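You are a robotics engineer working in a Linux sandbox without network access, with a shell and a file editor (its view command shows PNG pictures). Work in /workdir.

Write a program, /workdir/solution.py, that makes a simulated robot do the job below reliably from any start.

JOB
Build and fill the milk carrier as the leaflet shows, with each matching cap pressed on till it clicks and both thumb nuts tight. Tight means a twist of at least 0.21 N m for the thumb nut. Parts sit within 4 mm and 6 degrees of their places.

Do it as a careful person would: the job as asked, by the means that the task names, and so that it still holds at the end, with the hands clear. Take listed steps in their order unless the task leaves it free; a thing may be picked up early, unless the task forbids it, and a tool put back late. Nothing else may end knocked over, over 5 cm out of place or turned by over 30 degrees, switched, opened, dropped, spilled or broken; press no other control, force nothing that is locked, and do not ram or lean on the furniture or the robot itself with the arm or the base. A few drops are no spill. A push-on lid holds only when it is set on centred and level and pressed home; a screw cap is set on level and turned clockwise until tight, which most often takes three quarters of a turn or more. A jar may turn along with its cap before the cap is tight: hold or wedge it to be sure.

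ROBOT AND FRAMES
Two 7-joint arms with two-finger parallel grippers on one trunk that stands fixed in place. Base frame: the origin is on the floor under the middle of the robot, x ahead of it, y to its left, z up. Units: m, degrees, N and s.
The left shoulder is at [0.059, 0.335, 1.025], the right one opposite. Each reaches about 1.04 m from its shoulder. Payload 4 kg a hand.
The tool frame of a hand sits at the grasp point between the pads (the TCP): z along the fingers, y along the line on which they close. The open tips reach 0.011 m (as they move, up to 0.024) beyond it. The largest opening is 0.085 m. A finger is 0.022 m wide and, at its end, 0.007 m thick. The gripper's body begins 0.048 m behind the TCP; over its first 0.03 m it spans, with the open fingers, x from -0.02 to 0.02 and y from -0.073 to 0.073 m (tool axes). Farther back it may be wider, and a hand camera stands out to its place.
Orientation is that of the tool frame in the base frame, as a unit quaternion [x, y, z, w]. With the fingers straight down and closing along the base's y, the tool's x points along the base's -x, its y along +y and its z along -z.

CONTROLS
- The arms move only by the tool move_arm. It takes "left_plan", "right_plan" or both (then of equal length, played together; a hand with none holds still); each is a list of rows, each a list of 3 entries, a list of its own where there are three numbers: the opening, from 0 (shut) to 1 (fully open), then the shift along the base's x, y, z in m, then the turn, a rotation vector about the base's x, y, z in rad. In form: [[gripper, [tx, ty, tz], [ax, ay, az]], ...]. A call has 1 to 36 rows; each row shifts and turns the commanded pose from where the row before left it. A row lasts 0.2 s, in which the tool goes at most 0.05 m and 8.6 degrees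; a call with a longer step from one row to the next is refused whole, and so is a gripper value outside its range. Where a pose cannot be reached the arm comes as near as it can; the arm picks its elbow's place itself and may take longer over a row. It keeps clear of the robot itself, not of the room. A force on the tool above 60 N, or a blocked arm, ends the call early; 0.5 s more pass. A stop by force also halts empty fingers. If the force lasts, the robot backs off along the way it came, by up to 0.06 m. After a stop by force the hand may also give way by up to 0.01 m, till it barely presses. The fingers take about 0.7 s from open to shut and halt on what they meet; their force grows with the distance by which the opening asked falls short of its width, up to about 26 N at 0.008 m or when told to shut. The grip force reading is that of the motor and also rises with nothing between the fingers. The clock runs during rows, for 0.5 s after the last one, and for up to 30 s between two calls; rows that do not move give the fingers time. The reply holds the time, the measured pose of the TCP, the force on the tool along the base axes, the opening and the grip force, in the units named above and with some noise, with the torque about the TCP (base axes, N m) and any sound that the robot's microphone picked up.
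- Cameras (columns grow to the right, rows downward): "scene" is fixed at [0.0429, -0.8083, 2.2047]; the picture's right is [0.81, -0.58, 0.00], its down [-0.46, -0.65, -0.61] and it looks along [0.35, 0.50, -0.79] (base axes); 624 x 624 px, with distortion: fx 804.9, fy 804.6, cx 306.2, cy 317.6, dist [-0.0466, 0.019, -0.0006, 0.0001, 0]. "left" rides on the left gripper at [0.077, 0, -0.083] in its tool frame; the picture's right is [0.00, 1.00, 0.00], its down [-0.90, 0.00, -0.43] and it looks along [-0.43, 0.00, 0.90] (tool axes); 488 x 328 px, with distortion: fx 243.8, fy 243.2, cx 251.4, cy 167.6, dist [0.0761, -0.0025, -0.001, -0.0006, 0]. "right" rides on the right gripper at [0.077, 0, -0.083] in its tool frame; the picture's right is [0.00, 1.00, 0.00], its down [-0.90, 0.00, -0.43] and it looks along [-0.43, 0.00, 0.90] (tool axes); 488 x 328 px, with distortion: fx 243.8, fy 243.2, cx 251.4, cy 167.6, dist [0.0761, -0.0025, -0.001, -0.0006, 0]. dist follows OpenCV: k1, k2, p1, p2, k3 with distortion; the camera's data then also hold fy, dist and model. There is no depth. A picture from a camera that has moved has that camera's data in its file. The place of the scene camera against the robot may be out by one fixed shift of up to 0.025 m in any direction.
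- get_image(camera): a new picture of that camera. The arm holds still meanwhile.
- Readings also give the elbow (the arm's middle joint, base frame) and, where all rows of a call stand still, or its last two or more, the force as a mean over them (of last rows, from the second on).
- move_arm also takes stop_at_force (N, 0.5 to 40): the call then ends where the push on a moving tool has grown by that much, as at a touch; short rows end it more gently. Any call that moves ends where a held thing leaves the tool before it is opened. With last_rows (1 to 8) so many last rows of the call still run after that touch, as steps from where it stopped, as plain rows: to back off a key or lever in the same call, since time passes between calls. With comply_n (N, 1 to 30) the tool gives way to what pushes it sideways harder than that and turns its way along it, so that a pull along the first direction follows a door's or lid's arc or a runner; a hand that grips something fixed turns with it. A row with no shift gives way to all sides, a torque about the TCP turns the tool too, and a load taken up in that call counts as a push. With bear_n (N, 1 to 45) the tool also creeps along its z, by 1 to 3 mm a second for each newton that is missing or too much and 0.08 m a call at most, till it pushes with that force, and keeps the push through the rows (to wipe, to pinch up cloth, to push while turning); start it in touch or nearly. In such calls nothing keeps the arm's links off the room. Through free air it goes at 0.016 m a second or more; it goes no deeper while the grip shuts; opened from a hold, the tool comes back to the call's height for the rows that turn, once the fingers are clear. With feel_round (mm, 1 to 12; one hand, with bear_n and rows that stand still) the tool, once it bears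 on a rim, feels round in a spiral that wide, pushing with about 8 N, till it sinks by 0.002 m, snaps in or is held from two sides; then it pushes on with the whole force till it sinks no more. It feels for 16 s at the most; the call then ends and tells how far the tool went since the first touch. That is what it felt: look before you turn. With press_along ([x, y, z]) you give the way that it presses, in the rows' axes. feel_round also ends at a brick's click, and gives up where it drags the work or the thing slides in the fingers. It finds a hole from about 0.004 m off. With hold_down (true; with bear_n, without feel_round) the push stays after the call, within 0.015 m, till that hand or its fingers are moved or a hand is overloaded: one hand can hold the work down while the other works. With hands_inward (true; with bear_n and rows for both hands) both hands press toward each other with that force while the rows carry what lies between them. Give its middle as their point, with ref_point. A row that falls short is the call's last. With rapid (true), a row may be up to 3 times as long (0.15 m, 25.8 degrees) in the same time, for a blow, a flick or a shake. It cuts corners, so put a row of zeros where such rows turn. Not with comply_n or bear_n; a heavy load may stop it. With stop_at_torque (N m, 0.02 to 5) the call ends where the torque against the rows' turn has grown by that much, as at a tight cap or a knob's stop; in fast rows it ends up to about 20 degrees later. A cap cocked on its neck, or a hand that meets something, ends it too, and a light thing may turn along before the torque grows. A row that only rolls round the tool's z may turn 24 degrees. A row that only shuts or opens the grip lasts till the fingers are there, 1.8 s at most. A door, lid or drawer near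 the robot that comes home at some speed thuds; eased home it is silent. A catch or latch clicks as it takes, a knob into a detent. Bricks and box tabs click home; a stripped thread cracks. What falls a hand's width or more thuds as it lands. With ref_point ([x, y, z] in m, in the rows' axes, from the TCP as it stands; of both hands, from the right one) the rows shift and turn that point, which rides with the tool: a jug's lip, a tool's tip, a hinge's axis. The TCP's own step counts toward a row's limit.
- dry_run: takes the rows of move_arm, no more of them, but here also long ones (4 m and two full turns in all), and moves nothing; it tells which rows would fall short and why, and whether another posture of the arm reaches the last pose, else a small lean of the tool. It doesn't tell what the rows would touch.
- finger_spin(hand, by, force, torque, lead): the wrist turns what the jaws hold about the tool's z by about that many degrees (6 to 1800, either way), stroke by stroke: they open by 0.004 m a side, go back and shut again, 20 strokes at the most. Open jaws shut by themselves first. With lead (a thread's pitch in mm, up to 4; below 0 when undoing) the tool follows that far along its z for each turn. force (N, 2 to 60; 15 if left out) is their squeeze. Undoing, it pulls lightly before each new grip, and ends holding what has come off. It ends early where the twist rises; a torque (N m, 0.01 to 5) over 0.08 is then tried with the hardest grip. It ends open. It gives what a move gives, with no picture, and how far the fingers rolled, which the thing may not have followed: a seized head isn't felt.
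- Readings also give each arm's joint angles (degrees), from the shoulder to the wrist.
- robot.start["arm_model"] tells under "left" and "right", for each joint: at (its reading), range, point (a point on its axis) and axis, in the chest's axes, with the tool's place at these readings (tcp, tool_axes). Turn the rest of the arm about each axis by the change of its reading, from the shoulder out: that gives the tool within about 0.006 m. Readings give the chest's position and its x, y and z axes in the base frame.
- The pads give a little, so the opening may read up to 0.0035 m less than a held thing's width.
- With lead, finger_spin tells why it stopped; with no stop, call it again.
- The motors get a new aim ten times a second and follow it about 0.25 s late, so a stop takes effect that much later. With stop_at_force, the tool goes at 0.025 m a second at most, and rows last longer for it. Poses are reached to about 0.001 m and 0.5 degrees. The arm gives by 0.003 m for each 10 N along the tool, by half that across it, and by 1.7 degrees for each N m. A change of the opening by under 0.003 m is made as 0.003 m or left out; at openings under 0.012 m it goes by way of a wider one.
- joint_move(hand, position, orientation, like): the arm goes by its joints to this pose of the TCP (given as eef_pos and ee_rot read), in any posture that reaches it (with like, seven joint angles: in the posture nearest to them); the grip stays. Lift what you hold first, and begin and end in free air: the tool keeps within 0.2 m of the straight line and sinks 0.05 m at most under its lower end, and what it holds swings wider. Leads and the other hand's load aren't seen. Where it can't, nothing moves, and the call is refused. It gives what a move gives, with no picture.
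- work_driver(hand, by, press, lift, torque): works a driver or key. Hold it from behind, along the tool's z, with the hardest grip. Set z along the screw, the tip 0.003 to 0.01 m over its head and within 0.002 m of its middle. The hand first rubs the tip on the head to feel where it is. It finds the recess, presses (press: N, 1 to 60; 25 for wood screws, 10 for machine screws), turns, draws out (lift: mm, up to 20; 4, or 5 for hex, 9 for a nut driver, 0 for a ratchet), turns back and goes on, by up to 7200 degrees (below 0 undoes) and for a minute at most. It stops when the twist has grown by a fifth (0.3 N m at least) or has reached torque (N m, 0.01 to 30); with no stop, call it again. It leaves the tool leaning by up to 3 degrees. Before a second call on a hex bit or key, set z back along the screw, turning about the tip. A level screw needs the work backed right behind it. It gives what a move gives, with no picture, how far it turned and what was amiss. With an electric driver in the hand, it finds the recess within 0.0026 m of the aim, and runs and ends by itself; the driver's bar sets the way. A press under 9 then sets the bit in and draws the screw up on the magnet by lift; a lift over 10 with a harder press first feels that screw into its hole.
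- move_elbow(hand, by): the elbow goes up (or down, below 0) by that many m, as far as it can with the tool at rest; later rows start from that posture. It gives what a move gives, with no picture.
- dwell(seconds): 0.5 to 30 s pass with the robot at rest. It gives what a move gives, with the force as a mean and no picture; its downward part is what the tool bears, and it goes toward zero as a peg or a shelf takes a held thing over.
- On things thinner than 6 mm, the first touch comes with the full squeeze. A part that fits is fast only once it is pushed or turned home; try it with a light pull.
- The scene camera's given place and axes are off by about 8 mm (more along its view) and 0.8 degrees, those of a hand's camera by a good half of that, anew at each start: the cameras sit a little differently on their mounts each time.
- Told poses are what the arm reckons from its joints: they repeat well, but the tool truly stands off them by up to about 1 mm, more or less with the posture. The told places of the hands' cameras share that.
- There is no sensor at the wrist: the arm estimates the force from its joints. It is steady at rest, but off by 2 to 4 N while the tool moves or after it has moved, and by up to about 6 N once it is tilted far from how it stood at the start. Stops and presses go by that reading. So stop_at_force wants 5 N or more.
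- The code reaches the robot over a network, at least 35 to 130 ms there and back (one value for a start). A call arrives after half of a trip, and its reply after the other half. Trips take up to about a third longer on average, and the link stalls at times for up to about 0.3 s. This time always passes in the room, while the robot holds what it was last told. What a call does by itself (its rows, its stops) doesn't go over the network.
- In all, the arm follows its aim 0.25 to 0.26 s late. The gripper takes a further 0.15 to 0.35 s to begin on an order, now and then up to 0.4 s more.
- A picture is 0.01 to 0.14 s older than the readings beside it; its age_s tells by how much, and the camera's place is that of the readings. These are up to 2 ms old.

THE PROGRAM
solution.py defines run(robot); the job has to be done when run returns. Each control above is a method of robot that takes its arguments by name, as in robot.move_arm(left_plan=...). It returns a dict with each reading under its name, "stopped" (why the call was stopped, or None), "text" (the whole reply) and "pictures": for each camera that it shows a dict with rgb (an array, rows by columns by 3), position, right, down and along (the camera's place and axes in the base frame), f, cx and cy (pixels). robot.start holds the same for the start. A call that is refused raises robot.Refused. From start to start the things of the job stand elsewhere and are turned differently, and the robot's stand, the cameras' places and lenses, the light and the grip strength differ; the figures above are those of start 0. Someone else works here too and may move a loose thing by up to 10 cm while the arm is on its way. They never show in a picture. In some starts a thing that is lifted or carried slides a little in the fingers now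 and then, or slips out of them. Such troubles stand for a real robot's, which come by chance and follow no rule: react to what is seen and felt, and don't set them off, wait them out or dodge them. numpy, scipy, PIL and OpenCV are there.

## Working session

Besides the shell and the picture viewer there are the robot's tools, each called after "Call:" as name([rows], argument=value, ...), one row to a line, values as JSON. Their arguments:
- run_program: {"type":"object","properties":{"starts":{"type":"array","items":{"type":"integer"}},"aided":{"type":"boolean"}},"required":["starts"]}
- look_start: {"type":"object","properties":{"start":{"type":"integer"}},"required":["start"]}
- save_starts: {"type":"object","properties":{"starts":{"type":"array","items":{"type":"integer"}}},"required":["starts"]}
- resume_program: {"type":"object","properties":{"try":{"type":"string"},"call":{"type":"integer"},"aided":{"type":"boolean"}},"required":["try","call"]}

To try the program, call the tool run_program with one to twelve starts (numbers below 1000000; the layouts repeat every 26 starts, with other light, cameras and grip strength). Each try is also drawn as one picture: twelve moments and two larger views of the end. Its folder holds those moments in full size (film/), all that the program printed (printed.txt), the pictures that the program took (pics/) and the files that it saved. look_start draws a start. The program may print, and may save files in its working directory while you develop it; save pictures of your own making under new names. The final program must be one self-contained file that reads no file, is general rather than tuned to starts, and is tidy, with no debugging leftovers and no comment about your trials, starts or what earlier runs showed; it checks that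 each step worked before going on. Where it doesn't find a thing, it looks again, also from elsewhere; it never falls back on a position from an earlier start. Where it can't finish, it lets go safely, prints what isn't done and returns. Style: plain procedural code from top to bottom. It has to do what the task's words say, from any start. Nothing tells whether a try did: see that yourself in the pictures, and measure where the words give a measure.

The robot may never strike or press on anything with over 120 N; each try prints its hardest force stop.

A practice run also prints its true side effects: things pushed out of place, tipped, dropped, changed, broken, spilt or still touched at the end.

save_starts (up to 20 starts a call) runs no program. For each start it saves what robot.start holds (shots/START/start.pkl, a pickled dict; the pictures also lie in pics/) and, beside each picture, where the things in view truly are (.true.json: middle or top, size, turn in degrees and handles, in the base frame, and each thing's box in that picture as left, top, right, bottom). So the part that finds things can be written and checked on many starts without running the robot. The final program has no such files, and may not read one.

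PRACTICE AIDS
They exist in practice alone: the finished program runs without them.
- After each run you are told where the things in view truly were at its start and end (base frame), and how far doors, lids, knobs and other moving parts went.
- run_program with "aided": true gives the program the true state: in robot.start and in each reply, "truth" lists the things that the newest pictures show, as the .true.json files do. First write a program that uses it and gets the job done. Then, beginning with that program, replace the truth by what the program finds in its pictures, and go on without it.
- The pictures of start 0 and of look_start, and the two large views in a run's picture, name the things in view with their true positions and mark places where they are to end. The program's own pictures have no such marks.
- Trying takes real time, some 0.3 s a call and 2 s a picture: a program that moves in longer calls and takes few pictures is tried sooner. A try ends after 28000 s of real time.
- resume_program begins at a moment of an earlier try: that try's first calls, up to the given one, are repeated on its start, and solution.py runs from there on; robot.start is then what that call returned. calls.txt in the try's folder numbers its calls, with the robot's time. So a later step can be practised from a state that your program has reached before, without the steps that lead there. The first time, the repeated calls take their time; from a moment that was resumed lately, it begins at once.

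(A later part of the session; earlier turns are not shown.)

```bash
cd /workdir; cat src/a_base.py src/b_models.py
```

```text
"""Build the milk carrier, fill it, cap the bottles and screw the handle on.

Things are modelled as boxes and edges. Colours find them, their edges give their exact
places, and every move is checked against the boxes before it is made.
Lengths are in metres and angles in radians. A "frame" is a 4 x 4 pose. A "pose" of a hand is
(x, y, z, twist, lean about x, lean about y), where twist is the heading of its camera side.
"""
import itertools
from collections import namedtuple

import cv2
import numpy as np
from scipy.optimize import least_squares
from scipy.spatial.transform import Rotation

DEG = np.pi / 180
TABLE = 0.74
SIDES = ("left", "right")
DOWN = np.diag([1.0, -1.0, -1.0])
UP = np.array([0, 0, 1.0, 0, 0, 0])
NOTHING = np.zeros((0, 4, 4))
WIDEST = 0.085
WRIST, UPPER_ARM, FOREARM = 0.3097, 0.4208, 0.3143
CAMERA_AT = np.array([0.077, 0.0, -0.083])
CAMERA_AXES = np.array([[0, 1, 0], [-0.9027, 0, -0.4303], [-0.4303, 0, 0.9027]]).T

STATE = {}   # the robot and its last reply
HANDS = {}   # for each hand: shoulder, aim, opening, camera mount, what it holds and how
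THINGS = {}  # for each thing found: its kind and its frame


class Trouble(Exception):
    """A step could not be done."""


class Dropped(Trouble):
    """A thing has left the fingers; the arguments are its name and the hand."""


# ---------------------------------------------------------------- geometry

def frame(x=0.0, y=0.0, z=0.0, yaw=0.0, tilt=(0.0, 0.0)):
    result = np.eye(4)
    result[:3, :3] = cv2.Rodrigues(np.array([0.0, 0.0, yaw]))[0] @ cv2.Rodrigues(np.array([*tilt, 0.0], float))[0]
    result[:3, 3] = x, y, z
    return result


def placed(where, points):
    return np.asarray(points) @ where[:3, :3].T + where[:3, 3]


def yaw_of(where):
    return np.arctan2(where[1, 0], where[0, 0])


def wrapped(angle, period=2 * np.pi):
    return (angle + period / 2) % period - period / 2


def unit(vectors):
    return vectors / (np.linalg.norm(vectors, axis=-1, keepdims=True) + 1e-12)


def box(x0, x1, y0, y1, z0, z1):
    """A box as a matrix whose columns are its three half axes and its middle."""
    result = np.diag([abs(x1 - x0) / 2, abs(y1 - y0) / 2, abs(z1 - z0) / 2, 1.0])
    result[:3, 3] = (x0 + x1) / 2, (y0 + y1) / 2, (z0 + z1) / 2
    return result


def beam(start, end, across):
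    """A box from start to end with the half axis `across` and a third one of across[3]."""
    result = np.eye(4)
    along = (np.array(end) - start) / 2
    result[:3] = np.column_stack([along, across[:3], unit(np.cross(along, across[:3])) * across[3], along + start])
    return result


def cylinder(radius, z0, z1):
    return [frame(yaw=k * 45 * DEG) @ box(-0.96 * radius, 0.96 * radius, -0.4 * radius, 0.4 * radius, z0, z1)
            for k in range(4)]


def gaps(moving, fixed, far=0.03):
    """For each set of boxes in `moving`, its least distance from the `fixed` boxes, up to `far`."""
    result = np.full(len(moving), far)
    if not len(fixed):
        return result
    apart = np.abs(moving[:, :, None, :3, 3] - fixed[:, :3, 3])
    apart -= np.abs(moving[:, :, None, :3, :3]).sum(-1) + np.abs(fixed[:, :3, :3]).sum(-1)
    k, i, j = np.nonzero(apart.max(-1) < far)
    a, b = moving[k, i, :3], fixed[j, :3]
    rows_a, rows_b = a[:, :, :3].transpose(0, 2, 1), b[:, :, :3].transpose(0, 2, 1)
    crossed = np.cross(unit(rows_a)[:, :, None], unit(rows_b)[:, None]).reshape(-1, 9, 3)
    axes = unit(np.concatenate([rows_a, rows_b, crossed + 1e-9], 1))
    gap = np.abs(axes @ (a - b)[:, :, 3:])[..., 0] - np.abs(axes @ a[:, :, :3]).sum(2) - np.abs(axes @ b[:, :, :3]).sum(2)
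    np.minimum.at(result, k, gap.max(1))
    return result


def hidden(eye, points, boxes, slack=0.0015):
    """Which points a box hides from the eye."""
    if not len(boxes):
        return np.zeros(len(points), bool)
    inverse = np.linalg.inv(boxes)
    start = inverse[:, :3, :3] @ eye + inverse[:, :3, 3]
    step = np.einsum("bij,pj->pbi", inverse[:, :3, :3], points - eye) + 1e-12
    near, far = (-np.sign(step) - start) / step, (np.sign(step) - start) / step
    through = np.minimum(far.min(2), 1) - np.maximum(near.max(2), 0)
    return through.max(1) * np.linalg.norm(points - eye, axis=1) > slack


# ---------------------------------------------------------------- the hands

def tip_of(opening):
    """How far the finger tips reach beyond the TCP."""
    return np.sqrt(0.0602 ** 2 - (opening / 2 - 0.0047) ** 2) - 0.0358


def hand_boxes(opening):
    tip, half, swing = tip_of(opening), opening / 2, 0.8 * (1 - opening / WIDEST) - 0.119
    boxes = [box(-0.02, 0.02, -0.045, 0.045, -0.08, -0.048), box(-0.0375, 0.0375, -0.044, 0.044, -0.14, -0.075),
             box(-0.056, -0.03, -0.025, 0.025, -0.118, -0.08), box(0.03, 0.1, -0.016, 0.016, -0.118, -0.08),
             box(-0.047, 0.083, -0.047, 0.047, -0.175, -0.133), box(-0.046, 0.046, -0.046, 0.046, -0.36, -0.175)]
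    for s in (-1, 1):
        knuckle = np.array([0, s * (0.0306 + 0.0317 * np.cos(swing)), -0.083 + 0.0317 * np.sin(swing)])
        boxes += [box(-0.011, 0.011, s * half, s * (half + 0.008), tip - 0.038, tip),
                  box(-0.009, 0.009, s * half, s * (half + 0.0145), tip - 0.038, tip - 0.008),
                  box(-0.0195, 0.0195, s * (half + 0.001), s * (half + 0.031), tip - 0.06, tip - 0.038),
                  beam([0, s * (half + 0.025), tip - 0.048], knuckle, [0.0195, 0, 0, 0.0075]),
                  box(-0.0195, 0.0195, s * 0.03, knuckle[1] + s * 0.0075, -0.095, knuckle[2] + 0.007)]
    return np.array(boxes)


def frames_of(poses):
    poses = np.atleast_2d(poses)
    result = np.tile(np.eye(4), (len(poses), 1, 1))
    turn = Rotation.from_rotvec(poses[:, 3:4] * [0, 0, 1]) * Rotation.from_rotvec(poses[:, [4, 5, 5]] * [1, 1, 0])
    result[:, :3, :3] = turn.as_matrix() @ DOWN
    result[:, :3, 3] = poses[:, :3]
    return result


def frame_of(pose):
    return frames_of(pose)[0]


def azimuth(side, point):
    away = np.asarray(point)[..., :2] - HANDS[side]["shoulder"][:2]
    return np.arctan2(away[..., 1], away[..., 0])


def poses_of(side, frames, twist_near=None):
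    """The poses for tool frames, with the twist that keeps the last joint nearest to its middle."""
    frames = np.reshape(frames, (-1, 4, 4))
    turn = Rotation.from_matrix(frames[:, :3, :3] @ DOWN)
    near = azimuth(side, frames[:, :3, 3] - WRIST * frames[:, :3, 2]) if twist_near is None else twist_near
    twist = near + wrapped(2 * np.arctan2(*turn.as_quat().T[2:]) - near)
    lean = (Rotation.from_rotvec(-twist[:, None] * [0, 0, 1]) * turn).as_rotvec()
    return np.column_stack([frames[:, :3, 3], twist, lean[:, :2]])


def pose_of(side, where, twist_near=None):
    return poses_of(side, where, twist_near)[0]


def other(side):
    return SIDES[side == "left"]


def parking(side):
    heading = HANDS[side]["heading"]
    return np.array([*(HANDS[side]["shoulder"][:2] + 0.38 * np.array([np.cos(heading), np.sin(heading)])), 1.1, heading, 0, -15 * DEG])


def limits(side, poses):
    """With the elbow on top, the margins of the wrist's distance from the shoulder and from the parked hand, of its bend and of its roll."""
    poses = np.atleast_2d(poses)
    frames = frames_of(poses)
    across, along = frames[:, :3, 0], frames[:, :3, 2]
    wrist = frames[:, :3, 3] - WRIST * along
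    line = wrist - HANDS[side]["shoulder"]
    distance = np.linalg.norm(line, axis=1)
    line = unit(line)
    cosine = np.clip((distance ** 2 + FOREARM ** 2 - UPPER_ARM ** 2) / (2 * distance * FOREARM), -1, 1)[:, None]
    forearm = cosine * line - np.sqrt(1 - cosine ** 2) * unit([0, 0, 1] - line * line[:, 2:])
    bend = np.arccos(np.clip((forearm * along).sum(1), -1, 1))
    rough = poses[:, 3] - azimuth(side, wrist)
    roll = rough + wrapped(np.arctan2((np.cross(across, forearm) * along).sum(1), (across * forearm).sum(1)) - rough)
    parked = np.linalg.norm(wrist[:, :2] - parking(other(side))[:2], axis=1)
    return np.array([0.727 - distance, distance - 0.35, parked - 0.24,
                     0.2 * (113 * DEG - bend), 0.2 * (bend - 18 * DEG), 0.2 * (167 * DEG - np.abs(roll))])


def reach(side, poses):
    """How far inside the arm's easy reach the poses lie; below zero they lie outside it."""
    return limits(side, poses).min(0)


def between(poses, step=0.045, turn=8 * DEG):
    """The poses after the first one, with as many put between them as the steps need."""
    result = []
    for a, b in zip(poses[:-1], poses[1:]):
        count = int(max(1, np.ceil(np.linalg.norm((b - a)[:3]) / step - 1e-6), np.ceil(np.linalg.norm((b - a)[3:]) / turn - 1e-6)))
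        while count > 1 and turned(np.linspace(a, b, count + 1)).max() > turn:
            count += 1
        result.extend(np.linspace(a, b, count + 1)[1:])
    return np.array(result)


def turns(poses):
    axes = frames_of(poses)[:, :3, :3]
    return Rotation.from_matrix(axes[1:] @ axes[:-1].transpose(0, 2, 1)).as_rotvec()


def turned(poses):
    return np.linalg.norm(turns(poses), axis=1)


def tool(side):
    """The tool frame as the arm last read it."""
    reply = STATE["reply"]
    result = np.eye(4)
    result[:3, :3] = Rotation.from_quat(reply[side + "_ee_rot"]).as_matrix()
    result[:3, 3] = reply[side + "_eef_pos"]
    return result


def reading(side, name):
    return np.array(STATE["reply"][side + "_" + name], float)


def read_pose(side):
    roll = HANDS[side]["roll sign"] * reading(side, "joint angles")[6] * DEG
    where = tool(side)
    return pose_of(side, where, azimuth(side, where[:3, 3] - WRIST * where[:3, 2]) + roll)


def begin(robot):
    STATE.clear()
    THINGS.clear()
    STATE.update(robot=robot, reply=robot.start, clicks=0)
    chest = np.array(robot.start["chest axes"], float)
    for side in SIDES:
        model = robot.start["arm_model"][side]
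        HANDS[side] = {"shoulder": robot.start["chest position"] + np.array(model["point"][1]) @ chest,
                       "roll sign": -np.sign(np.dot(model["axis"][6], model["tool_axes"][2])),
                       "opening": WIDEST, "mount": np.zeros(6), "holds": None, "hold": None, "grip": np.eye(4)}
        HANDS[side]["aim"] = read_pose(side)
        HANDS[side]["heading"] = azimuth(side, HANDS[side]["aim"])


def rows_for(side, path):
    """The arm takes rows to four decimals, so they are rounded in such a way that the errors don't add up."""
    grip = float(np.clip(HANDS[side]["opening"] / WIDEST, 0, 1))
    sums = np.hstack([path[:, :3], np.cumsum(np.vstack([np.zeros(3), turns(path)]), axis=0)])
    return [[grip, row[:3], row[3:]] for row in np.diff(sums.round(4), axis=0).round(4).tolist()]


def take_reply(reply):
    STATE["reply"] = reply
    STATE["clicks"] += "snap" in str(reply.get("heard"))
    for side, hand in HANDS.items():
        if hand["holds"]:
            THINGS[hand["holds"]]["at"] = tool(side) @ hand["grip"]
    return reply


def play(paths, **options):
    """Lead each hand along its path of poses. Returns why the arms were stopped, or None."""
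    plans = {side: rows_for(side, path) for side, path in paths.items()}
    for first in range(0, max(map(len, plans.values())), 36):
        stopped = take_reply(STATE["robot"].move_arm(**{side + "_plan": rows[first:first + 36] for side, rows in plans.items()}, **options))["stopped"]
        if stopped:
            break
    for side, path in paths.items():
        error = pose_of(side, tool(side), path[-1, 3]) - path[-1]
        if not stopped and "bear_n" not in options and (np.abs(error).max() > 0.04 or np.linalg.norm(error[:3]) > 0.007):
            stopped = "fell short"
        if stopped and "row's line" in stopped:
            line = np.vstack([path[0], between(path, 0.0002, 0.2 * DEG)])
            HANDS[side]["aim"] = line[np.argmin(np.linalg.norm((line - path[-1] - error) * [1, 1, 1, 0.03, 0.03, 0.03], axis=1))]
        else:
            HANDS[side]["aim"] = read_pose(side) if stopped or "bear_n" in options else path[-1]
    return stopped


def move(side, *poses, step=0.045, turn=8 * DEG, rest=0, opening=None, **options):
    """Go through the poses in straight lines and rest for some rows. Returns why the arm was stopped, or None."""
    hand = HANDS[side]
    if opening is not None:
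        hand["opening"] = opening
    path = np.array([hand["aim"], *between([hand["aim"], *poses], step, turn)])
    return play({side: np.concatenate([path, np.tile(path[-1], (rest if poses else max(rest, 1), 1))])}, **options)

# ---------------------------------------------------------------- the things

# Each colour is a range of log(red / green), log(green / blue) and log brightness, against the table's grey.
COLOURS = {"grey": (-0.07, 0.07, -0.09, 0.09, -1.0, 0.55), "white": (-0.13, 0.12, -0.2, 0.15, 0.08, 9),
           "wood": (0.1, 0.36, 0.2, 0.5, -0.9, 9), "brown": (0.18, 0.45, 0.05, 0.3, -1.2, 0.3),
           "red": (0.42, 9, -0.15, 0.42, -1.6, 9), "green": (-9, -0.2, 0.12, 9, -1.2, 9),
           "olive": (-0.3, -0.03, 0.1, 0.5, -1.3, 0.5), "blue": (-9, -0.22, -9, -0.1, -1.2, 9),
           "yellow": (-0.1, 0.42, 0.55, 9, -0.6, 9), "cream": (-0.15, 0.3, 0.25, 9, 0.35, 9),
           "dark": (-9, 9, -9, 9, -9, -0.35), "dull": (-0.1, 0.1, -0.12, 0.16, -1.2, 0.6)}


def colours(*names):
    return sum(2 ** list(COLOURS).index(name) for name in names)


def circle(radius, x=0.0, y=0.0, count=24):
    angles = np.arange(count) * 2 * np.pi / count
    return np.column_stack([x + radius * np.cos(angles), y + radius * np.sin(angles)])


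def oblong(half_x, half_y, x=0.0, y=0.0, corner=0.0):
    cut = [(half_x, half_y - corner), (half_x - corner, half_y)] if corner else [(half_x, half_y)]
    half = np.array(cut + [(-a, b) for a, b in cut[::-1]])
    return np.vstack([half, -half]) + [x, y]


def prism(outline, low, high, upright=False, ends=(0, 1), sides=True, spacing=0.004, shortest=0.0):
    """Points on the edges of a prism over a counter-clockwise outline; an upright one lies in the x-z plane.

    Each row holds the point, the edge's direction, the normals of its two faces and their widths.
    """
    outline = np.column_stack([outline, np.zeros(len(outline))])
    steps = np.roll(outline, -1, 0) - outline
    lengths, up = np.linalg.norm(steps, axis=1), np.array([0, 0, 1.0])
    normals = np.cross(unit(steps), up)
    lines = []
    for i, start in enumerate(outline):
        if lengths[i] > shortest:
            lines += [(start + up * (low, high)[end], steps[i], up * (2 * end - 1), normals[i],
                       np.ptp(outline @ normals[i]), high - low) for end in ends]
        if sides:
            lines.append((start + up * low, up * (high - low), normals[i - 1], normals[i], lengths[i - 1], lengths[i]))
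    rows = []
    for start, step, first, second, *widths in lines:
        count = max(1, int(np.linalg.norm(step) / spacing))
        rows += [[*(start + step * (k + 0.5) / count), *unit(step), *first, *second, *widths] for k in range(count)]
    rows = np.array(rows)
    if upright:
        rows[:, :12] = (rows[:, :12].reshape(-1, 4, 3)[:, :, [0, 2, 1]] * [1, -1, 1]).reshape(-1, 12)
    return rows


def ring(radius, height, count=12):
    return prism(circle(radius, count=count), height - 0.005, height, ends=(1,), sides=False)


def probes(*groups):
    """Points with the colours expected there, from (colours, points in plan, height).

    Colours below zero are ones that must not be there. Each group counts alike. The first point is the key one.
    On round things, x points to the camera.
    """
    return np.array([[x, y, z, tint, 1 / len(plan) / len(groups)] for tint, plan, z in groups for x, y in plan])


def kind(boxes, edges, samples=None, height=TABLE, symmetry=0):
    """`height` is that of its frame on the table, `symmetry` the turn after which it looks the same, 0 for round things."""
    edges = np.vstack(edges)
    return {"boxes": np.array(boxes), "edges": edges, "probes": samples, "height": height, "symmetry": symmetry,
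            "radius": np.linalg.norm(edges[:, :2], axis=1).max()}


def cross_edges(places, y0, y1, z, count):
    """Short edges across a board at these places on each side of its middle, closely sampled so that they weigh against its long ones."""
    return np.array([[s * x, y, z, 0, 1, 0, 0, 0, 1, 0, 0, -1, 1, 1]
                     for x in places for s in (-1, 1) for y in np.linspace(y0 + 0.0015, y1 - 0.0015, count)])


def board(length, thickness, height, slots=()):
    return kind([box(-length / 2, length / 2, -thickness / 2, thickness / 2, 0, height)],
                [prism(oblong(length / 2, thickness / 2), 0, height),
                 cross_edges([length / 2, *slots], -thickness / 2, thickness / 2, height, 9)], symmetry=np.pi)


def end_board():
    boxes = [box(-0.083, 0.083, -0.005, 0.005, 0, 0.079), box(-0.0242, 0.0242, -0.005, 0.005, 0.079, 0.16)]
    half = [(0.083, 0), (0.083, 0.079), (0.0242, 0.166)]
    edges = [prism(half + [(-x, z) for x, z in half[::-1]], -0.005, 0.005, True)]
    edges[0] = edges[0][(edges[0][:, 2] < 0.162) | (np.abs(edges[0][:, 0]) > 0.011)]
    for s in (-1, 1):
        boxes += [beam([s * 0.0623, 0, 0.065], [s * 0.0038, 0, 0.152], [0, 0.005, 0, 0.025]),
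                  box(s * 0.01, s * 0.0242, -0.005, 0.005, 0.16, 0.166), box(s * 0.0285, s * 0.0515, -0.005, 0.005, -0.012, 0),
                  box(s * 0.0075, s * 0.063, 0.005, 0.011, 0, 0.071), box(s * 0.075, s * 0.083, 0.005, 0.011, 0, 0.071)]
        edges.append(prism(oblong(0.0277, 0.003, s * 0.0353, 0.008), 0, 0.071, ends=(1,), sides=False, shortest=0.01))
    edges += [cross_edges([x], -0.005, 0.005, z, 7) for x, z in ((0.01, 0.1603), (0.0101, 0.1633), (0.0242, 0.165), (0.083, 0.0783))]
    edges += [cross_edges([0.0831], -0.005, 0.011, 0.0005, 9), cross_edges([0.008, 0.063, 0.0757, 0.0815], 0.006, 0.011, 0.071, 4)]
    return kind(boxes, edges, height=TABLE + 0.012, symmetry=2 * np.pi)


def disc(radius, height, tint, hole=0.0):
    edges = [prism(circle(radius), 0, height)] + ([prism(circle(hole, count=8)[::-1], 0, height, ends=(1,), sides=False)] if hole else [])
    return kind(cylinder(radius, 0, height), edges,
                probes((tint, circle(0.65 * radius, count=8), height), (colours("dull"), circle(radius + 0.016, count=12), 0.007)))


def pad_strips():
    """The light strips on the sides of the shut pads, with x toward the wrist and z toward the camera."""
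    edges = np.vstack([prism(oblong(0.017, 0.0025, -0.0037, s * 0.00323), 0, 0.011, ends=(1,), sides=False, spacing=0.0015) for s in (-1, 1)])
    edges[:, 9:] = 0, 0, -1, 1, 1
    return kind([box(-0.024, 0.01, -0.005, 0.005, 0, 0.001)], [edges], symmetry=np.pi)


GREY, WHITE, WOOD, BLUE, PAINT = colours("grey"), colours("white"), colours("wood"), colours("blue"), colours("red", "green")
MORTISES = [(x, y) for x in (-0.04, 0.04) for y in (-0.091, 0.091)]
ROD, ROD_TOP = 0.108, 0.193
SHEET, PADS = frame(tilt=(0, 30 * DEG)), frame(tilt=(0, 90 * DEG))
KINDS = {
    "floor": kind([box(-0.088, 0.088, -0.124, 0.124, -0.016, 0)]
                  + [box(-0.003, 0.003, y - 0.003, y + 0.003, 0, ROD_TOP) for y in (-ROD, ROD)],
                  [prism(oblong(0.088, 0.124, corner=0.01), -0.016, 0, ends=(1,), sides=False, shortest=0.02, spacing=0.005)]
                  + [prism(oblong(0.0125, 0.0056, *at)[::-1], -0.016, 0, ends=(1,), sides=False) for at in MORTISES],
                  probes((WOOD, np.vstack([[0, 0], oblong(0.078, 0.114, corner=0.05), oblong(0.078, 0.114)]), 0),
                         (-WOOD, oblong(0.1, 0.136, corner=0.05), -0.008), (colours("dark"), MORTISES, 0)),
                  TABLE + 0.016, np.pi),
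    "rack": kind([box(-0.1, 0.1, -0.089, 0.182, 0, 0.02)],
                 [prism(oblong(0.1, 0.1355, y=0.0465), 0, 0.02, ends=(1,), sides=False, spacing=0.006)],
                 probes((colours("wood", "brown"), [(0, 0)] + [(x, y) for x in (-0.02, 0.02) for y in (0.11, 0.158)], 0.06),
                        (colours("olive"), [(x, y) for x in (0, -0.07, 0.07) for y in (0.036, 0.07)], 0.07),
                        (WOOD, [(x, y) for x in (-0.092, 0.092) for y in (-0.08, -0.04, 0.02, 0.06)], 0.02),
                        (GREY, [(x, y) for x in (-0.118, 0.118) for y in (-0.07, 0, 0.06)] + [(-0.06, -0.1), (0.06, -0.1)], 0.01)),
                 symmetry=2 * np.pi),
    "table": kind([box(-0.4, 0.8, 0, 0.2, 0, 1.0), box(0, 0.8, -1.2, 0, -0.05, -0.001)],
                  [prism([(0, 0), (0, -0.8), (0.001, -0.001), (0.5, 0)], -0.001, 0, ends=(1,), sides=False, spacing=0.012)],
                  probes((GREY, [(0.025, -0.025), (0.15, -0.025), (0.3, -0.025), (0.45, -0.025)], 0),
                         (GREY, [(0.015, -0.1 * k) for k in range(1, 9)], 0),
                         (-GREY, [(0.1 * k, 0.012) for k in range(5)], 0),
                         (-GREY, [(-0.015, -0.1 * k) for k in range(1, 9)], 0)), symmetry=2 * np.pi),
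    "leaflet": kind([SHEET @ box(0, 0.004, -0.21, 0.21, 0, 0.3)],
                    [prism([(0, 0.21), (0, -0.21), (0.001, -0.21), (0.001, 0.21)], 0, 0.001, ends=(1,), sides=False, shortest=0.1, spacing=0.008)],
                    probes((WHITE, [(0.007, 0.05 * k) for k in (0, -4, -3, -2, -1, 1, 2, 3, 4)], 0.012),
                           (GREY, [(-0.012, 0.05 * k) for k in range(-4, 5)], 0),
                           (WHITE, [(0.03, -0.203), (0.03, 0.203)], 0.052), (GREY, [(0.02, -0.225), (0.02, 0.225)], 0.035)),
                    symmetry=2 * np.pi),
    "pads": pad_strips(),
    "end board": end_board(),
    "long divider": board(0.171, 0.012, 0.06, (0.013, 0.023)),
    "side board": board(0.171, 0.008, 0.07),
    "short divider": board(0.128, 0.006, 0.06),
    "block": kind([box(-0.026, 0.026, -0.0115, 0.0115, 0, 0.098), box(-0.006, 0.006, -0.006, 0.006, 0.098, 0.104)],
                  [prism(circle(0.004, count=16) + np.repeat(oblong(0.0228, 0.0087), 4, 0), 0.001, 0.099, ends=()),
                   prism(oblong(0.0267, 0.0126, corner=0.003), 0.001, 0.099, sides=False, spacing=0.002, shortest=0.01), ring(0.0085, 0.104, 20)],
                  probes((BLUE, np.vstack([[0, 0], oblong(0.02, 0.007)]), 0.04), (BLUE, oblong(0.02, 0.007), 0.099), (WHITE, [(0, 0)], 0.104),
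                         (-BLUE, oblong(0.036, 0.022, corner=0.015), 0.11)), symmetry=np.pi),
    "bottle": kind(cylinder(0.027, 0, 0.1) + cylinder(0.022, 0.1, 0.116) + cylinder(0.0165, 0.116, 0.14),
                   [ring(0.0166, 0.1396, 36), prism(circle(0.0271), 0.043, 0.084, spacing=0.006), prism(circle(0.0268), 0.001, 0.04, ends=(0,), sides=False)],
                   probes((PAINT, [(0.026, 0), (0.023, -0.013), (0.023, 0.013)], 0.052), (PAINT, [(0.026, 0), (0.017, -0.019), (0.017, 0.019)], 0.075),
                          (-PAINT, [(0.027, 0)], 0.015), (-PAINT, [(0.025, 0), (0, -0.034), (0, 0.034)], 0.1),
                          (WHITE | GREY, circle(0.012, count=6), 0.14), (WHITE, circle(0.012, count=6), 0.14))),
    "cap": disc(0.02, 0.016, PAINT),
    "nut": disc(0.014, 0.016, colours("yellow", "cream"), 0.0035),
    "bar": kind([box(-0.12, 0.12, -0.0085, 0.0085, 0, 0.016)],
                [prism(oblong(0.12, 0.0085), 0, 0.016)]
                + [prism(circle(0.004, x, count=8)[::-1], 0, 0.016, ends=(1,), sides=False) for x in (-ROD, ROD)],
                probes((colours("brown"), [(0.023 * k, 0) for k in (0, -5, -4, -3, -2, -1, 1, 2, 3, 4, 5)], 0.014),
                       (colours("dull"), [(x, y) for x in (-0.09, 0, 0.09) for y in (-0.022, 0.022)], 0.008),
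                       (colours("dull"), [(-0.132, 0), (0.132, 0)], 0.008)), symmetry=np.pi),
}
# The boards in the rack: name, kind and the place of each one's foot.
RACK = [("short divider 1", "short divider", -0.068, 0.005), ("short divider 2", "short divider", -0.036, 0.005),
        ("long divider", "long divider", 0.0, 0.005), ("side board 1", "side board", 0.036, 0.005),
        ("side board 2", "side board", 0.07, 0.005), ("end board 1", "end board", 0.11, 0.018), ("end board 2", "end board", 0.158, 0.018)]
PLAIN = ("long divider", "side board", "short divider", "bar")
LOOSE = {"block": 2, "bottle": 4, "bar": 1, "cap": 4, "nut": 2}


def add_thing(name, of_kind, where, on=None):
    THINGS[name] = {"kind": of_kind, "at": where, "on": on}


def named(of_kind):
    return sorted(name for name, thing in THINGS.items() if thing["kind"] == of_kind)


def members(name):
    """A thing and the parts that it carries, as the rack and the floor do."""
    return [name] + [part for part, thing in THINGS.items() if thing["on"] == name]


def set_frame(name, where):
    shift = where @ np.linalg.inv(THINGS[name]["at"])
    for part in members(name):
        THINGS[part]["at"] = shift @ THINGS[part]["at"]


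def model_of(name):
    return KINDS[THINGS[name]["kind"]]


def boxes_of(names):
    return np.concatenate([NOTHING] + [THINGS[name]["at"] @ model_of(name)["boxes"] for name in names])
```

```bash
cd /workdir; cat src/c_vision.py
```

```text
# ---------------------------------------------------------------- seeing

def make_view(camera, picture):
    view = {"camera": camera, "image": picture["rgb"].astype(np.float32), "told": np.eye(4), "hand": NOTHING,
            "lens": (picture["f"], picture["fy"], picture["cx"], picture["cy"], *picture["dist"])}
    view["told"][:3] = np.column_stack([picture[key] for key in ("right", "down", "along", "position")])
    if camera in SIDES:
        view["tool"] = tool(camera)
        view["tool"][:3, :3] = view["told"][:3, :3] @ CAMERA_AXES.T
        view["told"][:3, 3] = placed(view["tool"], CAMERA_AT)
        view["hand"] = view["tool"] @ hand_boxes(float(np.clip(reading(camera, "opening"), 0, WIDEST)))[6:]
    return view


def snap(camera):
    view = make_view(camera, STATE["robot"].get_image(camera=camera)["pictures"][camera])
    if camera in SIDES and HANDS[camera]["holds"]:
        THINGS[HANDS[camera]["holds"]]["at"] = view["tool"] @ HANDS[camera]["grip"]
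    return view


def moved(where, twist):
    """The frame shifted and turned in its own axes."""
    step = np.eye(4)
    step[:3, :3], step[:3, 3] = cv2.Rodrigues(np.array(twist[3:], float))[0], twist[:3]
    return where @ step


def eye_of(view):
    return moved(view["told"], HANDS[view["camera"]]["mount"]) if view["camera"] in SIDES else view["told"]


def project(view, points, eye=None):
    """The pixels of points, and whether they lie in the picture."""
    eye = eye_of(view) if eye is None else eye
    local = (points - eye[:3, 3]) @ eye[:3, :3]
    fx, fy, cx, cy, k1, k2, p1, p2, k3 = view["lens"]
    x, y = local[..., 0] / np.maximum(local[..., 2], 0.005), local[..., 1] / np.maximum(local[..., 2], 0.005)
    r = np.minimum(x * x + y * y, 3.0)
    scale = 1 + r * (k1 + r * (k2 + r * k3))
    u = fx * (x * scale + 2 * p1 * x * y + p2 * (r + 2 * x * x)) + cx
    v = fy * (y * scale + 2 * p2 * x * y + p1 * (r + 2 * y * y)) + cy
    (rows, columns), rim = view["image"].shape[:2], view.get("rim", 3)
    return np.stack([u, v], -1), (local[..., 2] > 0.02) & (u > rim) & (u < columns - 1 - rim) & (v > rim) & (v < rows - 1 - rim)


def tints(view):
    logs = np.log(cv2.GaussianBlur(view["image"], (0, 0), 0.8) + 4)
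    return np.dstack([logs[..., 0] - logs[..., 1], logs[..., 1] - logs[..., 2], logs[..., 1]])


def table_grey(views):
    """The most common nearly neutral tint of middling brightness."""
    samples = np.vstack([tints(view)[::3, ::3].reshape(-1, 3) for view in views])
    samples = samples[(np.abs(samples - [0.02, 0.06, 4.65]) < [0.16, 0.16, 0.55]).all(1)]
    grey = np.median(samples, axis=0)
    for width in (0.08, 0.05, 0.04):
        grey = np.median(samples[(np.abs(samples - grey)[:, :2] < width).all(1)], axis=0)
    return grey


def colour_map(view):
    """For each pixel, one bit for each colour that it may have."""
    if "colours" not in view:
        tint = tints(view) - STATE.get(view["camera"] + " grey", table_grey([view]))
        view["colours"] = sum(2 ** bit * (cv2.inRange(tint, np.array(span[::2], float), np.array(span[1::2], float)) > 0)
                              for bit, span in enumerate(COLOURS.values()))
    return view["colours"]


def cover_map(view, names):
    """For each pixel, the height of the tallest known thing or finger that it shows."""
    cover = np.zeros(view["image"].shape[:2], np.float32)
    boxes = np.concatenate([boxes_of(names), view["hand"]])
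    corners = (boxes[:, None, :3] @ np.array(list(itertools.product((-1, 1), (-1, 1), (-1, 1), (1,))))[..., None])[..., 0]
    pixels, tops = np.clip(project(view, corners)[0], -2000, 2000), corners[..., 2].max(1)
    for i in np.argsort(tops):
        cv2.fillConvexPoly(cover, cv2.convexHull(pixels[i].round().astype(np.int32)), float(tops[i]))
    return cv2.dilate(cover, np.ones((5, 5), np.uint8))


def movables(but=()):
    return [name for name in THINGS if name not in ("table", "leaflet", *but)]


def probe(views, covers, samples, spots, is_round):
    """For a thing at each of the spots (x, y, z, yaw): in how many views each sample has its colour, and in how many it shows."""
    wanted = samples[:, 3].round().astype(int)
    hits, shown = np.zeros((2, len(spots), len(samples)))
    for view, cover in zip(views, covers):
        away = view["told"][:2, 3] - spots[:, :2]
        turn = np.exp(1j * (np.arctan2(away[:, 1:], away[:, :1]) if is_round else spots[:, 3:])) * (samples[:, 0] + 1j * samples[:, 1])
        points = spots[:, None, :3] + np.stack([turn.real, turn.imag, 0 * turn.real + samples[:, 2]], -1)
        pixels, inside = project(view, points)
        u, v = np.where(inside[..., None], pixels + 0.5, 0).astype(int).transpose(2, 0, 1)
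        inside &= cover[v, u] < points[..., 2] + 0.001
        hits += inside & ((colour_map(view)[v, u] & np.abs(wanted) > 0) == (wanted > 0))
        shown += inside
    return hits, shown


def candidates(of_kind, views, middle, radius, step=0.005, yaws=None):
    """Frames within the radius at which the colours fit this kind of thing, best first, with their scores."""
    model, covers = KINDS[of_kind], [cover_map(view, movables()) for view in views]
    samples, is_round = model["probes"], not model["symmetry"]
    if yaws is None:
        yaws = np.arange(0, model["symmetry"] or 0.1, min(1.5 * step / model["radius"], 20 * DEG))
    grid = np.mgrid[-radius:radius:step, -radius:radius:step].reshape(2, -1).T
    grid = grid[np.linalg.norm(grid, axis=1) < radius] + middle[:2]
    grid = np.column_stack([grid, np.full(len(grid), model["height"]), np.full(len(grid), yaws[len(yaws) // 2])])
    hits, shown = probe(views, covers, samples[:1], grid, is_round)
    grid = grid[(hits[:, 0] > 0.3 * shown[:, 0]) | (of_kind == "table")]
    spots, scores = [], []
    for yaw in yaws:
        spots.append(np.column_stack([grid[:, :3], np.full(len(grid), yaw)]))
        hits, shown = probe(views, covers, samples, spots[-1], is_round)
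        scores.append(((hits + 0.1) / (shown + 0.2)) @ samples[:, 4])
    spots, scores = np.vstack(spots), np.concatenate(scores)
    while len(spots) and scores.max() > 0.55:
        best = np.argmax(scores)
        yield frame(*spots[best]), scores[best]
        keep = np.linalg.norm((spots - spots[best])[:, :2], axis=1) > 0.025
        spots, scores = spots[keep], scores[keep]


def trace(view, name, span):
    """The points on a thing's edges that the view shows, their pixels and normals, and the contrast along each normal."""
    edges, where, eye = model_of(name)["edges"], THINGS[name]["at"], eye_of(view)
    points = placed(where, edges[:, :3])
    along, first, second = (edges[:, 3:12].reshape(-1, 3, 3) @ where[:3, :3].T).transpose(1, 0, 2)
    sight = eye[:3, 3] - points
    distance = np.linalg.norm(sight, axis=1)
    widths = np.column_stack([(first * sight).sum(1), (second * sight).sum(1)]) * edges[:, 12:] * view["lens"][0] / distance[:, None] ** 2
    outline = widths[:, 0] * widths[:, 1] < 0
    crease = (widths.min(1) > 2) & ((first * second).sum(1) < 0.87)
    pixels, inside = project(view, points)
    tangent = project(view, points + 0.001 * along)[0] - pixels
    keep = np.flatnonzero(inside & (outline | crease) & (np.linalg.norm(tangent, axis=1) > 0.3e-3 * view["lens"][0] / distance))
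    if len(keep):
        keep = keep[~hidden(eye[:3, 3], points[keep], np.concatenate([boxes_of(movables([name])), view["hand"]]))]
    if len(keep):
        keep = keep[~hidden(eye[:3, 3], points[keep], boxes_of([name]), 0.006)]
    if not len(keep):
        return None
    pixels, tangent = pixels[keep], unit(tangent[keep])
    normal = tangent[:, ::-1] * [-1, 1]
    half = int(4 * (np.clip(1.5 * span * view["lens"][0] / distance[keep].min(), 0, 45) + 4))
    line = pixels[:, None] + normal[:, None] * (np.arange(-half - 3, half + 4) / 4)[:, None]
    profile = sum(cv2.remap(view["image"], *(line + k * tangent[:, None]).astype(np.float32).transpose(2, 0, 1), cv2.INTER_CUBIC,
                            borderMode=cv2.BORDER_REPLICATE) for k in (-1, 0, 1)) / 3
    contrast = np.linalg.norm(profile[:, 6:] - profile[:, :-6], axis=2)
    level = cv2.blur(profile.mean(2), (25, 1))[:, 3:-3]
    return {"view": view, "points": edges[keep, :3], "pixels": pixels, "normal": normal, "contrast": contrast / (level + 30)}


def trace_all(views, name, span):
    """The traces of a thing and of the boards that it carries, with their points in its own frame."""
    traces = []
    for view, part in itertools.product(views, members(name)):
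        seen = trace(view, part, span) if part == name or THINGS[part]["kind"] not in LOOSE else None
        if seen:
            traces.append(dict(seen, points=placed(np.linalg.inv(THINGS[name]["at"]) @ THINGS[part]["at"], seen["points"])))
    return traces


def shifts(seen, where, eye=None):
    """How far along their normals the traced points lie, in pixels, with the thing at another frame."""
    return ((project(seen["view"], placed(where, seen["points"]), eye)[0] - seen["pixels"]) * seen["normal"]).sum(1)


def peaks(seen, near, width):
    """The place of the best edge within `width` pixels of `near` on each normal, and its weight."""
    contrast = seen["contrast"]
    half, rows = contrast.shape[1] // 2, np.arange(len(contrast))
    away = (np.arange(-half + 1, half) / 4 - near[:, None]) / width
    top = (contrast[:, 1:-1] >= contrast[:, 2:]) & (contrast[:, 1:-1] > contrast[:, :-2]) & (np.abs(away) < 1)
    merit = top * contrast[:, 1:-1] * (1 - 0.7 * away ** 2)
    index = np.argmax(merit, axis=1) + 1
    before, peak, after = contrast[rows, index - 1], contrast[rows, index], contrast[rows, index + 1]
    place = (index - half + 0.5 * (before - after) / np.minimum(before - 2 * peak + after, -1e-9)) / 4
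    weight = (merit.max(1) > 0) * np.clip((peak - 0.04) / 0.15, 0, 1)
    return np.where(weight > 0, place, near), weight


def edge_match(view, frames, points, normals, weights):
    """For each frame, how well the points lie on edges that run across their normals: near 1 on clear edges and 0 off them."""
    if "tensor" not in view:
        image = cv2.GaussianBlur(cv2.resize(view["image"], None, fx=3, fy=3, interpolation=cv2.INTER_CUBIC), (0, 0), 2)
        dy, dx = np.gradient(image, 1 / 3, axis=(0, 1))
        tensor = np.dstack([(dx * dx).sum(2), 2 * (dx * dy).sum(2), (dy * dy).sum(2)])
        usual = cv2.GaussianBlur(tensor[..., 0] + tensor[..., 2], (0, 0), 8) + (0.02 * (image.mean(2) + 30)) ** 2
        view["tensor"] = tensor / (2.5 * usual[..., None])
    pixels, inside = project(view, points @ frames[:, :3, :3].transpose(0, 2, 1) + frames[:, None, :3, 3])
    u, v = np.moveaxis(np.where(inside[..., None], 3 * pixels + 1.5, 0).astype(int), -1, 0)
    match = np.minimum((view["tensor"][v, u] * (normals[:, [0, 0, 1]] * normals[:, [0, 1, 1]])).sum(-1), 1.2)
    return (inside * match) @ weights / np.maximum(inside @ weights, 0.7 * weights.sum())


def on_table(name):
    """The ways in which a thing can move on the table, each scaled to move its edges by about one unit."""
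    model = model_of(name)
    return np.diag([1, 1, 0, 0, 0, 1 / model["radius"]])[[0, 1, 5] if model["symmetry"] else [0, 1]]


def align(name, views, span, ways=None, stiffness=None):
    """Move a thing's model onto its edges in the views, by up to `span` in each of the ways.

    Returns the share of its edge points that lie on edges and the uncertainty of each way.
    """
    ways = on_table(name) if ways is None else ways
    stiffness = np.full(len(ways), 0.3 / span) if stiffness is None else stiffness
    start, total = THINGS[name]["at"], np.zeros(len(ways))
    for coarse in (True, False):
        traces = trace_all(views, name, span if coarse else 0.001)
        if not traces:
            return 0.0, np.full(len(ways), span)
        slopes = [np.column_stack([shifts(seen, moved(start, (total + 1e-4 * way) @ ways)) for way in np.eye(len(ways))]) / 1e-4 for seen in traces]
        slope, step = np.vstack(slopes), np.zeros(len(ways))
        if coarse:
            count = min(len(ways), 3)
            steps = int(np.clip(span * np.percentile(np.abs(slope[:, :count]).max(1), 80), 2, 11 if count == 3 else 30))
            grid = np.array(list(itertools.product(np.linspace(-span, span, 2 * steps + 1), repeat=count)), np.float32)
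            merit = np.zeros(len(grid))
            for seen, part in zip(traces, slopes):
                few = slice(None, None, 1 + len(slope) // 500)
                contrast = np.tanh(seen["contrast"][few] / 0.25)
                index = np.clip(4 * grid @ part[few, :count].T.astype(np.float32) + contrast.shape[1] / 2, 0, contrast.shape[1] - 1)
                merit += contrast[np.arange(len(contrast)), index.astype(int)].sum(1)
            step[:count] = grid[np.argmax(merit * (1 - 0.03 * (grid ** 2).sum(1) / span ** 2))]
        for width in (2.5, 2.0) if coarse else (1.5, 1.5):
            place, weight = np.hstack([peaks(seen, part @ step, width) for seen, part in zip(traces, slopes)])
            for _ in range(4):
                trust = weight / (1 + ((place - slope @ step) / (0.3 * width)) ** 2)
                normal = slope.T @ (slope * trust[:, None]) + np.diag(stiffness ** 2)
                step = np.linalg.solve(normal, slope.T @ (trust * place) - stiffness ** 2 * total)
        total = total + step
        set_frame(name, moved(start, total @ ways))
    share = np.mean((weight > 0.3) * (np.abs(place - slope @ step) < 0.8)) * min(1, len(place) / 12)
    return share, 0.5 * np.sqrt(np.diag(np.linalg.inv(normal)))


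def search(of_kind, count, views, middle, radius, span=0.006, least=1.15, **grid):
    """The frames of up to `count` new things of a kind within the radius, whose colours and edges both fit."""
    tried = []
    for where, score in itertools.islice(candidates(of_kind, views, middle, radius, **grid), 2 * count + 4):
        add_thing("trial", of_kind, where)
        share = align("trial", views, span)[0]
        tried.append((score + share, THINGS.pop("trial")["at"]))
    taken, found = boxes_of(movables() if of_kind in LOOSE else []), []
    for merit, where in sorted(tried, key=lambda trial: -trial[0]):
        boxes = where @ KINDS[of_kind]["boxes"]
        if merit > least and len(found) < count and gaps(boxes[None], taken)[0] > -0.006:
            found.append(where)
            taken = np.concatenate([taken, boxes])
    return found


def search_edges(name, views, radius, turn, heights):
    """Look for a known thing around its last place by its edges alone, at these heights. Returns whether it was found."""
    start, model, tried = THINGS[name]["at"], model_of(name), []
    grid = np.mgrid[-radius:radius:0.002, -radius:radius:0.002].reshape(2, -1).T
    grid = np.array([frame(x, y) for x, y in grid if np.hypot(x, y) < radius])
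    for height in heights:
        level = frame(*start[:2, 3], height, yaw_of(start))
        set_frame(name, level)
        traces = trace_all(views, name, 0.001)
        few = slice(None, None, 1 + sum(len(seen["points"]) for seen in traces) // 240)
        for yaw in np.arange(-turn, turn, 0.003 / model["radius"]) if model["symmetry"] else [0]:
            frames = grid @ level @ frame(yaw=yaw)
            weights = [np.ones(len(seen["points"][few])) for seen in traces]
            merit = sum(edge_match(seen["view"], frames, seen["points"][few], seen["normal"][few], weight) * weight.sum()
                        for seen, weight in zip(traces, weights)) / (sum(map(len, weights)) + 20)
            tried.append((np.max(merit), frames[np.argmax(merit)]))
    best, most = start, 0.5
    twins = boxes_of([each for each in THINGS if each != name and model_of(each) is model])
    for _, where in sorted(tried, key=lambda trial: -trial[0])[:8]:
        set_frame(name, where)
        share = align(name, views, 0.003)[0]
        if share > most and gaps(boxes_of([name])[None], twins)[0] > -0.002:
            best, most = THINGS[name]["at"], share
    set_frame(name, best)
    return best is not start


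def paint_of(name, views):
    """Whether a bottle's label or a cap is red or green; None if the views don't show it."""
    spot = np.array([[*THINGS[name]["at"][:3, 3], 0]])
    samples = model_of(name)["probes"]
    samples = samples[samples[:, 3] == PAINT]
    covers = [cover_map(view, movables([name])) for view in views]
    red, green = (probe(views, covers, samples * [1, 1, 1, colours(paint) / PAINT, 1], spot, True)[0].sum() for paint in ("red", "green"))
    return "red" if red > 2 * green + 1 else "green" if green > 2 * red + 1 else None


def trace_pads(view, span):
    """The trace of the shut pads, at the depth at which they fit the view best."""
    options = []
    for depth in (0, -span / 2.5, span / 2.5):
        add_thing("pads", "pads", view["tool"] @ PADS @ frame(z=depth))
        options.append((align("pads", [view], span, np.eye(6)[:2])[0], trace(view, "pads", 0.001)))
    del THINGS["pads"]
    return max(options, key=lambda option: option[0])[1]


def calibrate(views):
    """Fit the mounts of the hands' cameras to the edges of the floor and of the shut pads."""
    blends = []
    for side in SIDES:
        own = [view for view in views if view["camera"] == side]
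        blends += [dict(view, image=np.mean([each["image"] for each in own], axis=0), hand=NOTHING) for view in own[:1]]
    for floor_span, pad_span in ((0.016, None), (0.002, 0.012), (0.002, 0.002), (0.001, 0.001)):
        floor, found = THINGS["floor"]["at"], []
        for view in views:
            if align("floor", [view], floor_span)[0] > 0.4:
                found.append((None, trace(view, "floor", 0.001)))
            THINGS["floor"]["at"] = floor
        found += [(view["tool"] @ PADS, trace_pads(view, pad_span)) for view in blends if pad_span]
        found = [(where, seen, *peaks(seen, np.zeros(len(seen["points"])), 1.5)) for where, seen in found if seen]

        def misfit(values):
            at, mount = moved(floor, values[12:] @ on_table("floor")), dict(zip(SIDES, values[:12].reshape(2, 6)))
            errors = [(shifts(seen, at if where is None else where, moved(seen["view"]["told"], mount[seen["view"]["camera"]])) - place) * weight
                      for where, seen, place, weight in found]
            return np.concatenate(errors + [values * ([100, 100, 100, 50, 50, 50] * 2 + [10] * 3)])

        values = np.concatenate([HANDS[side]["mount"] for side in SIDES] + [np.zeros(3)])
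        values = least_squares(misfit, values, loss="soft_l1", f_scale=0.3, x_scale=1e-3, max_nfev=25).x
        THINGS["floor"]["at"] = moved(floor, values[12:] @ on_table("floor"))
        for side, mount in zip(SIDES, values[:12].reshape(2, 6)):
            HANDS[side]["mount"] = mount
```

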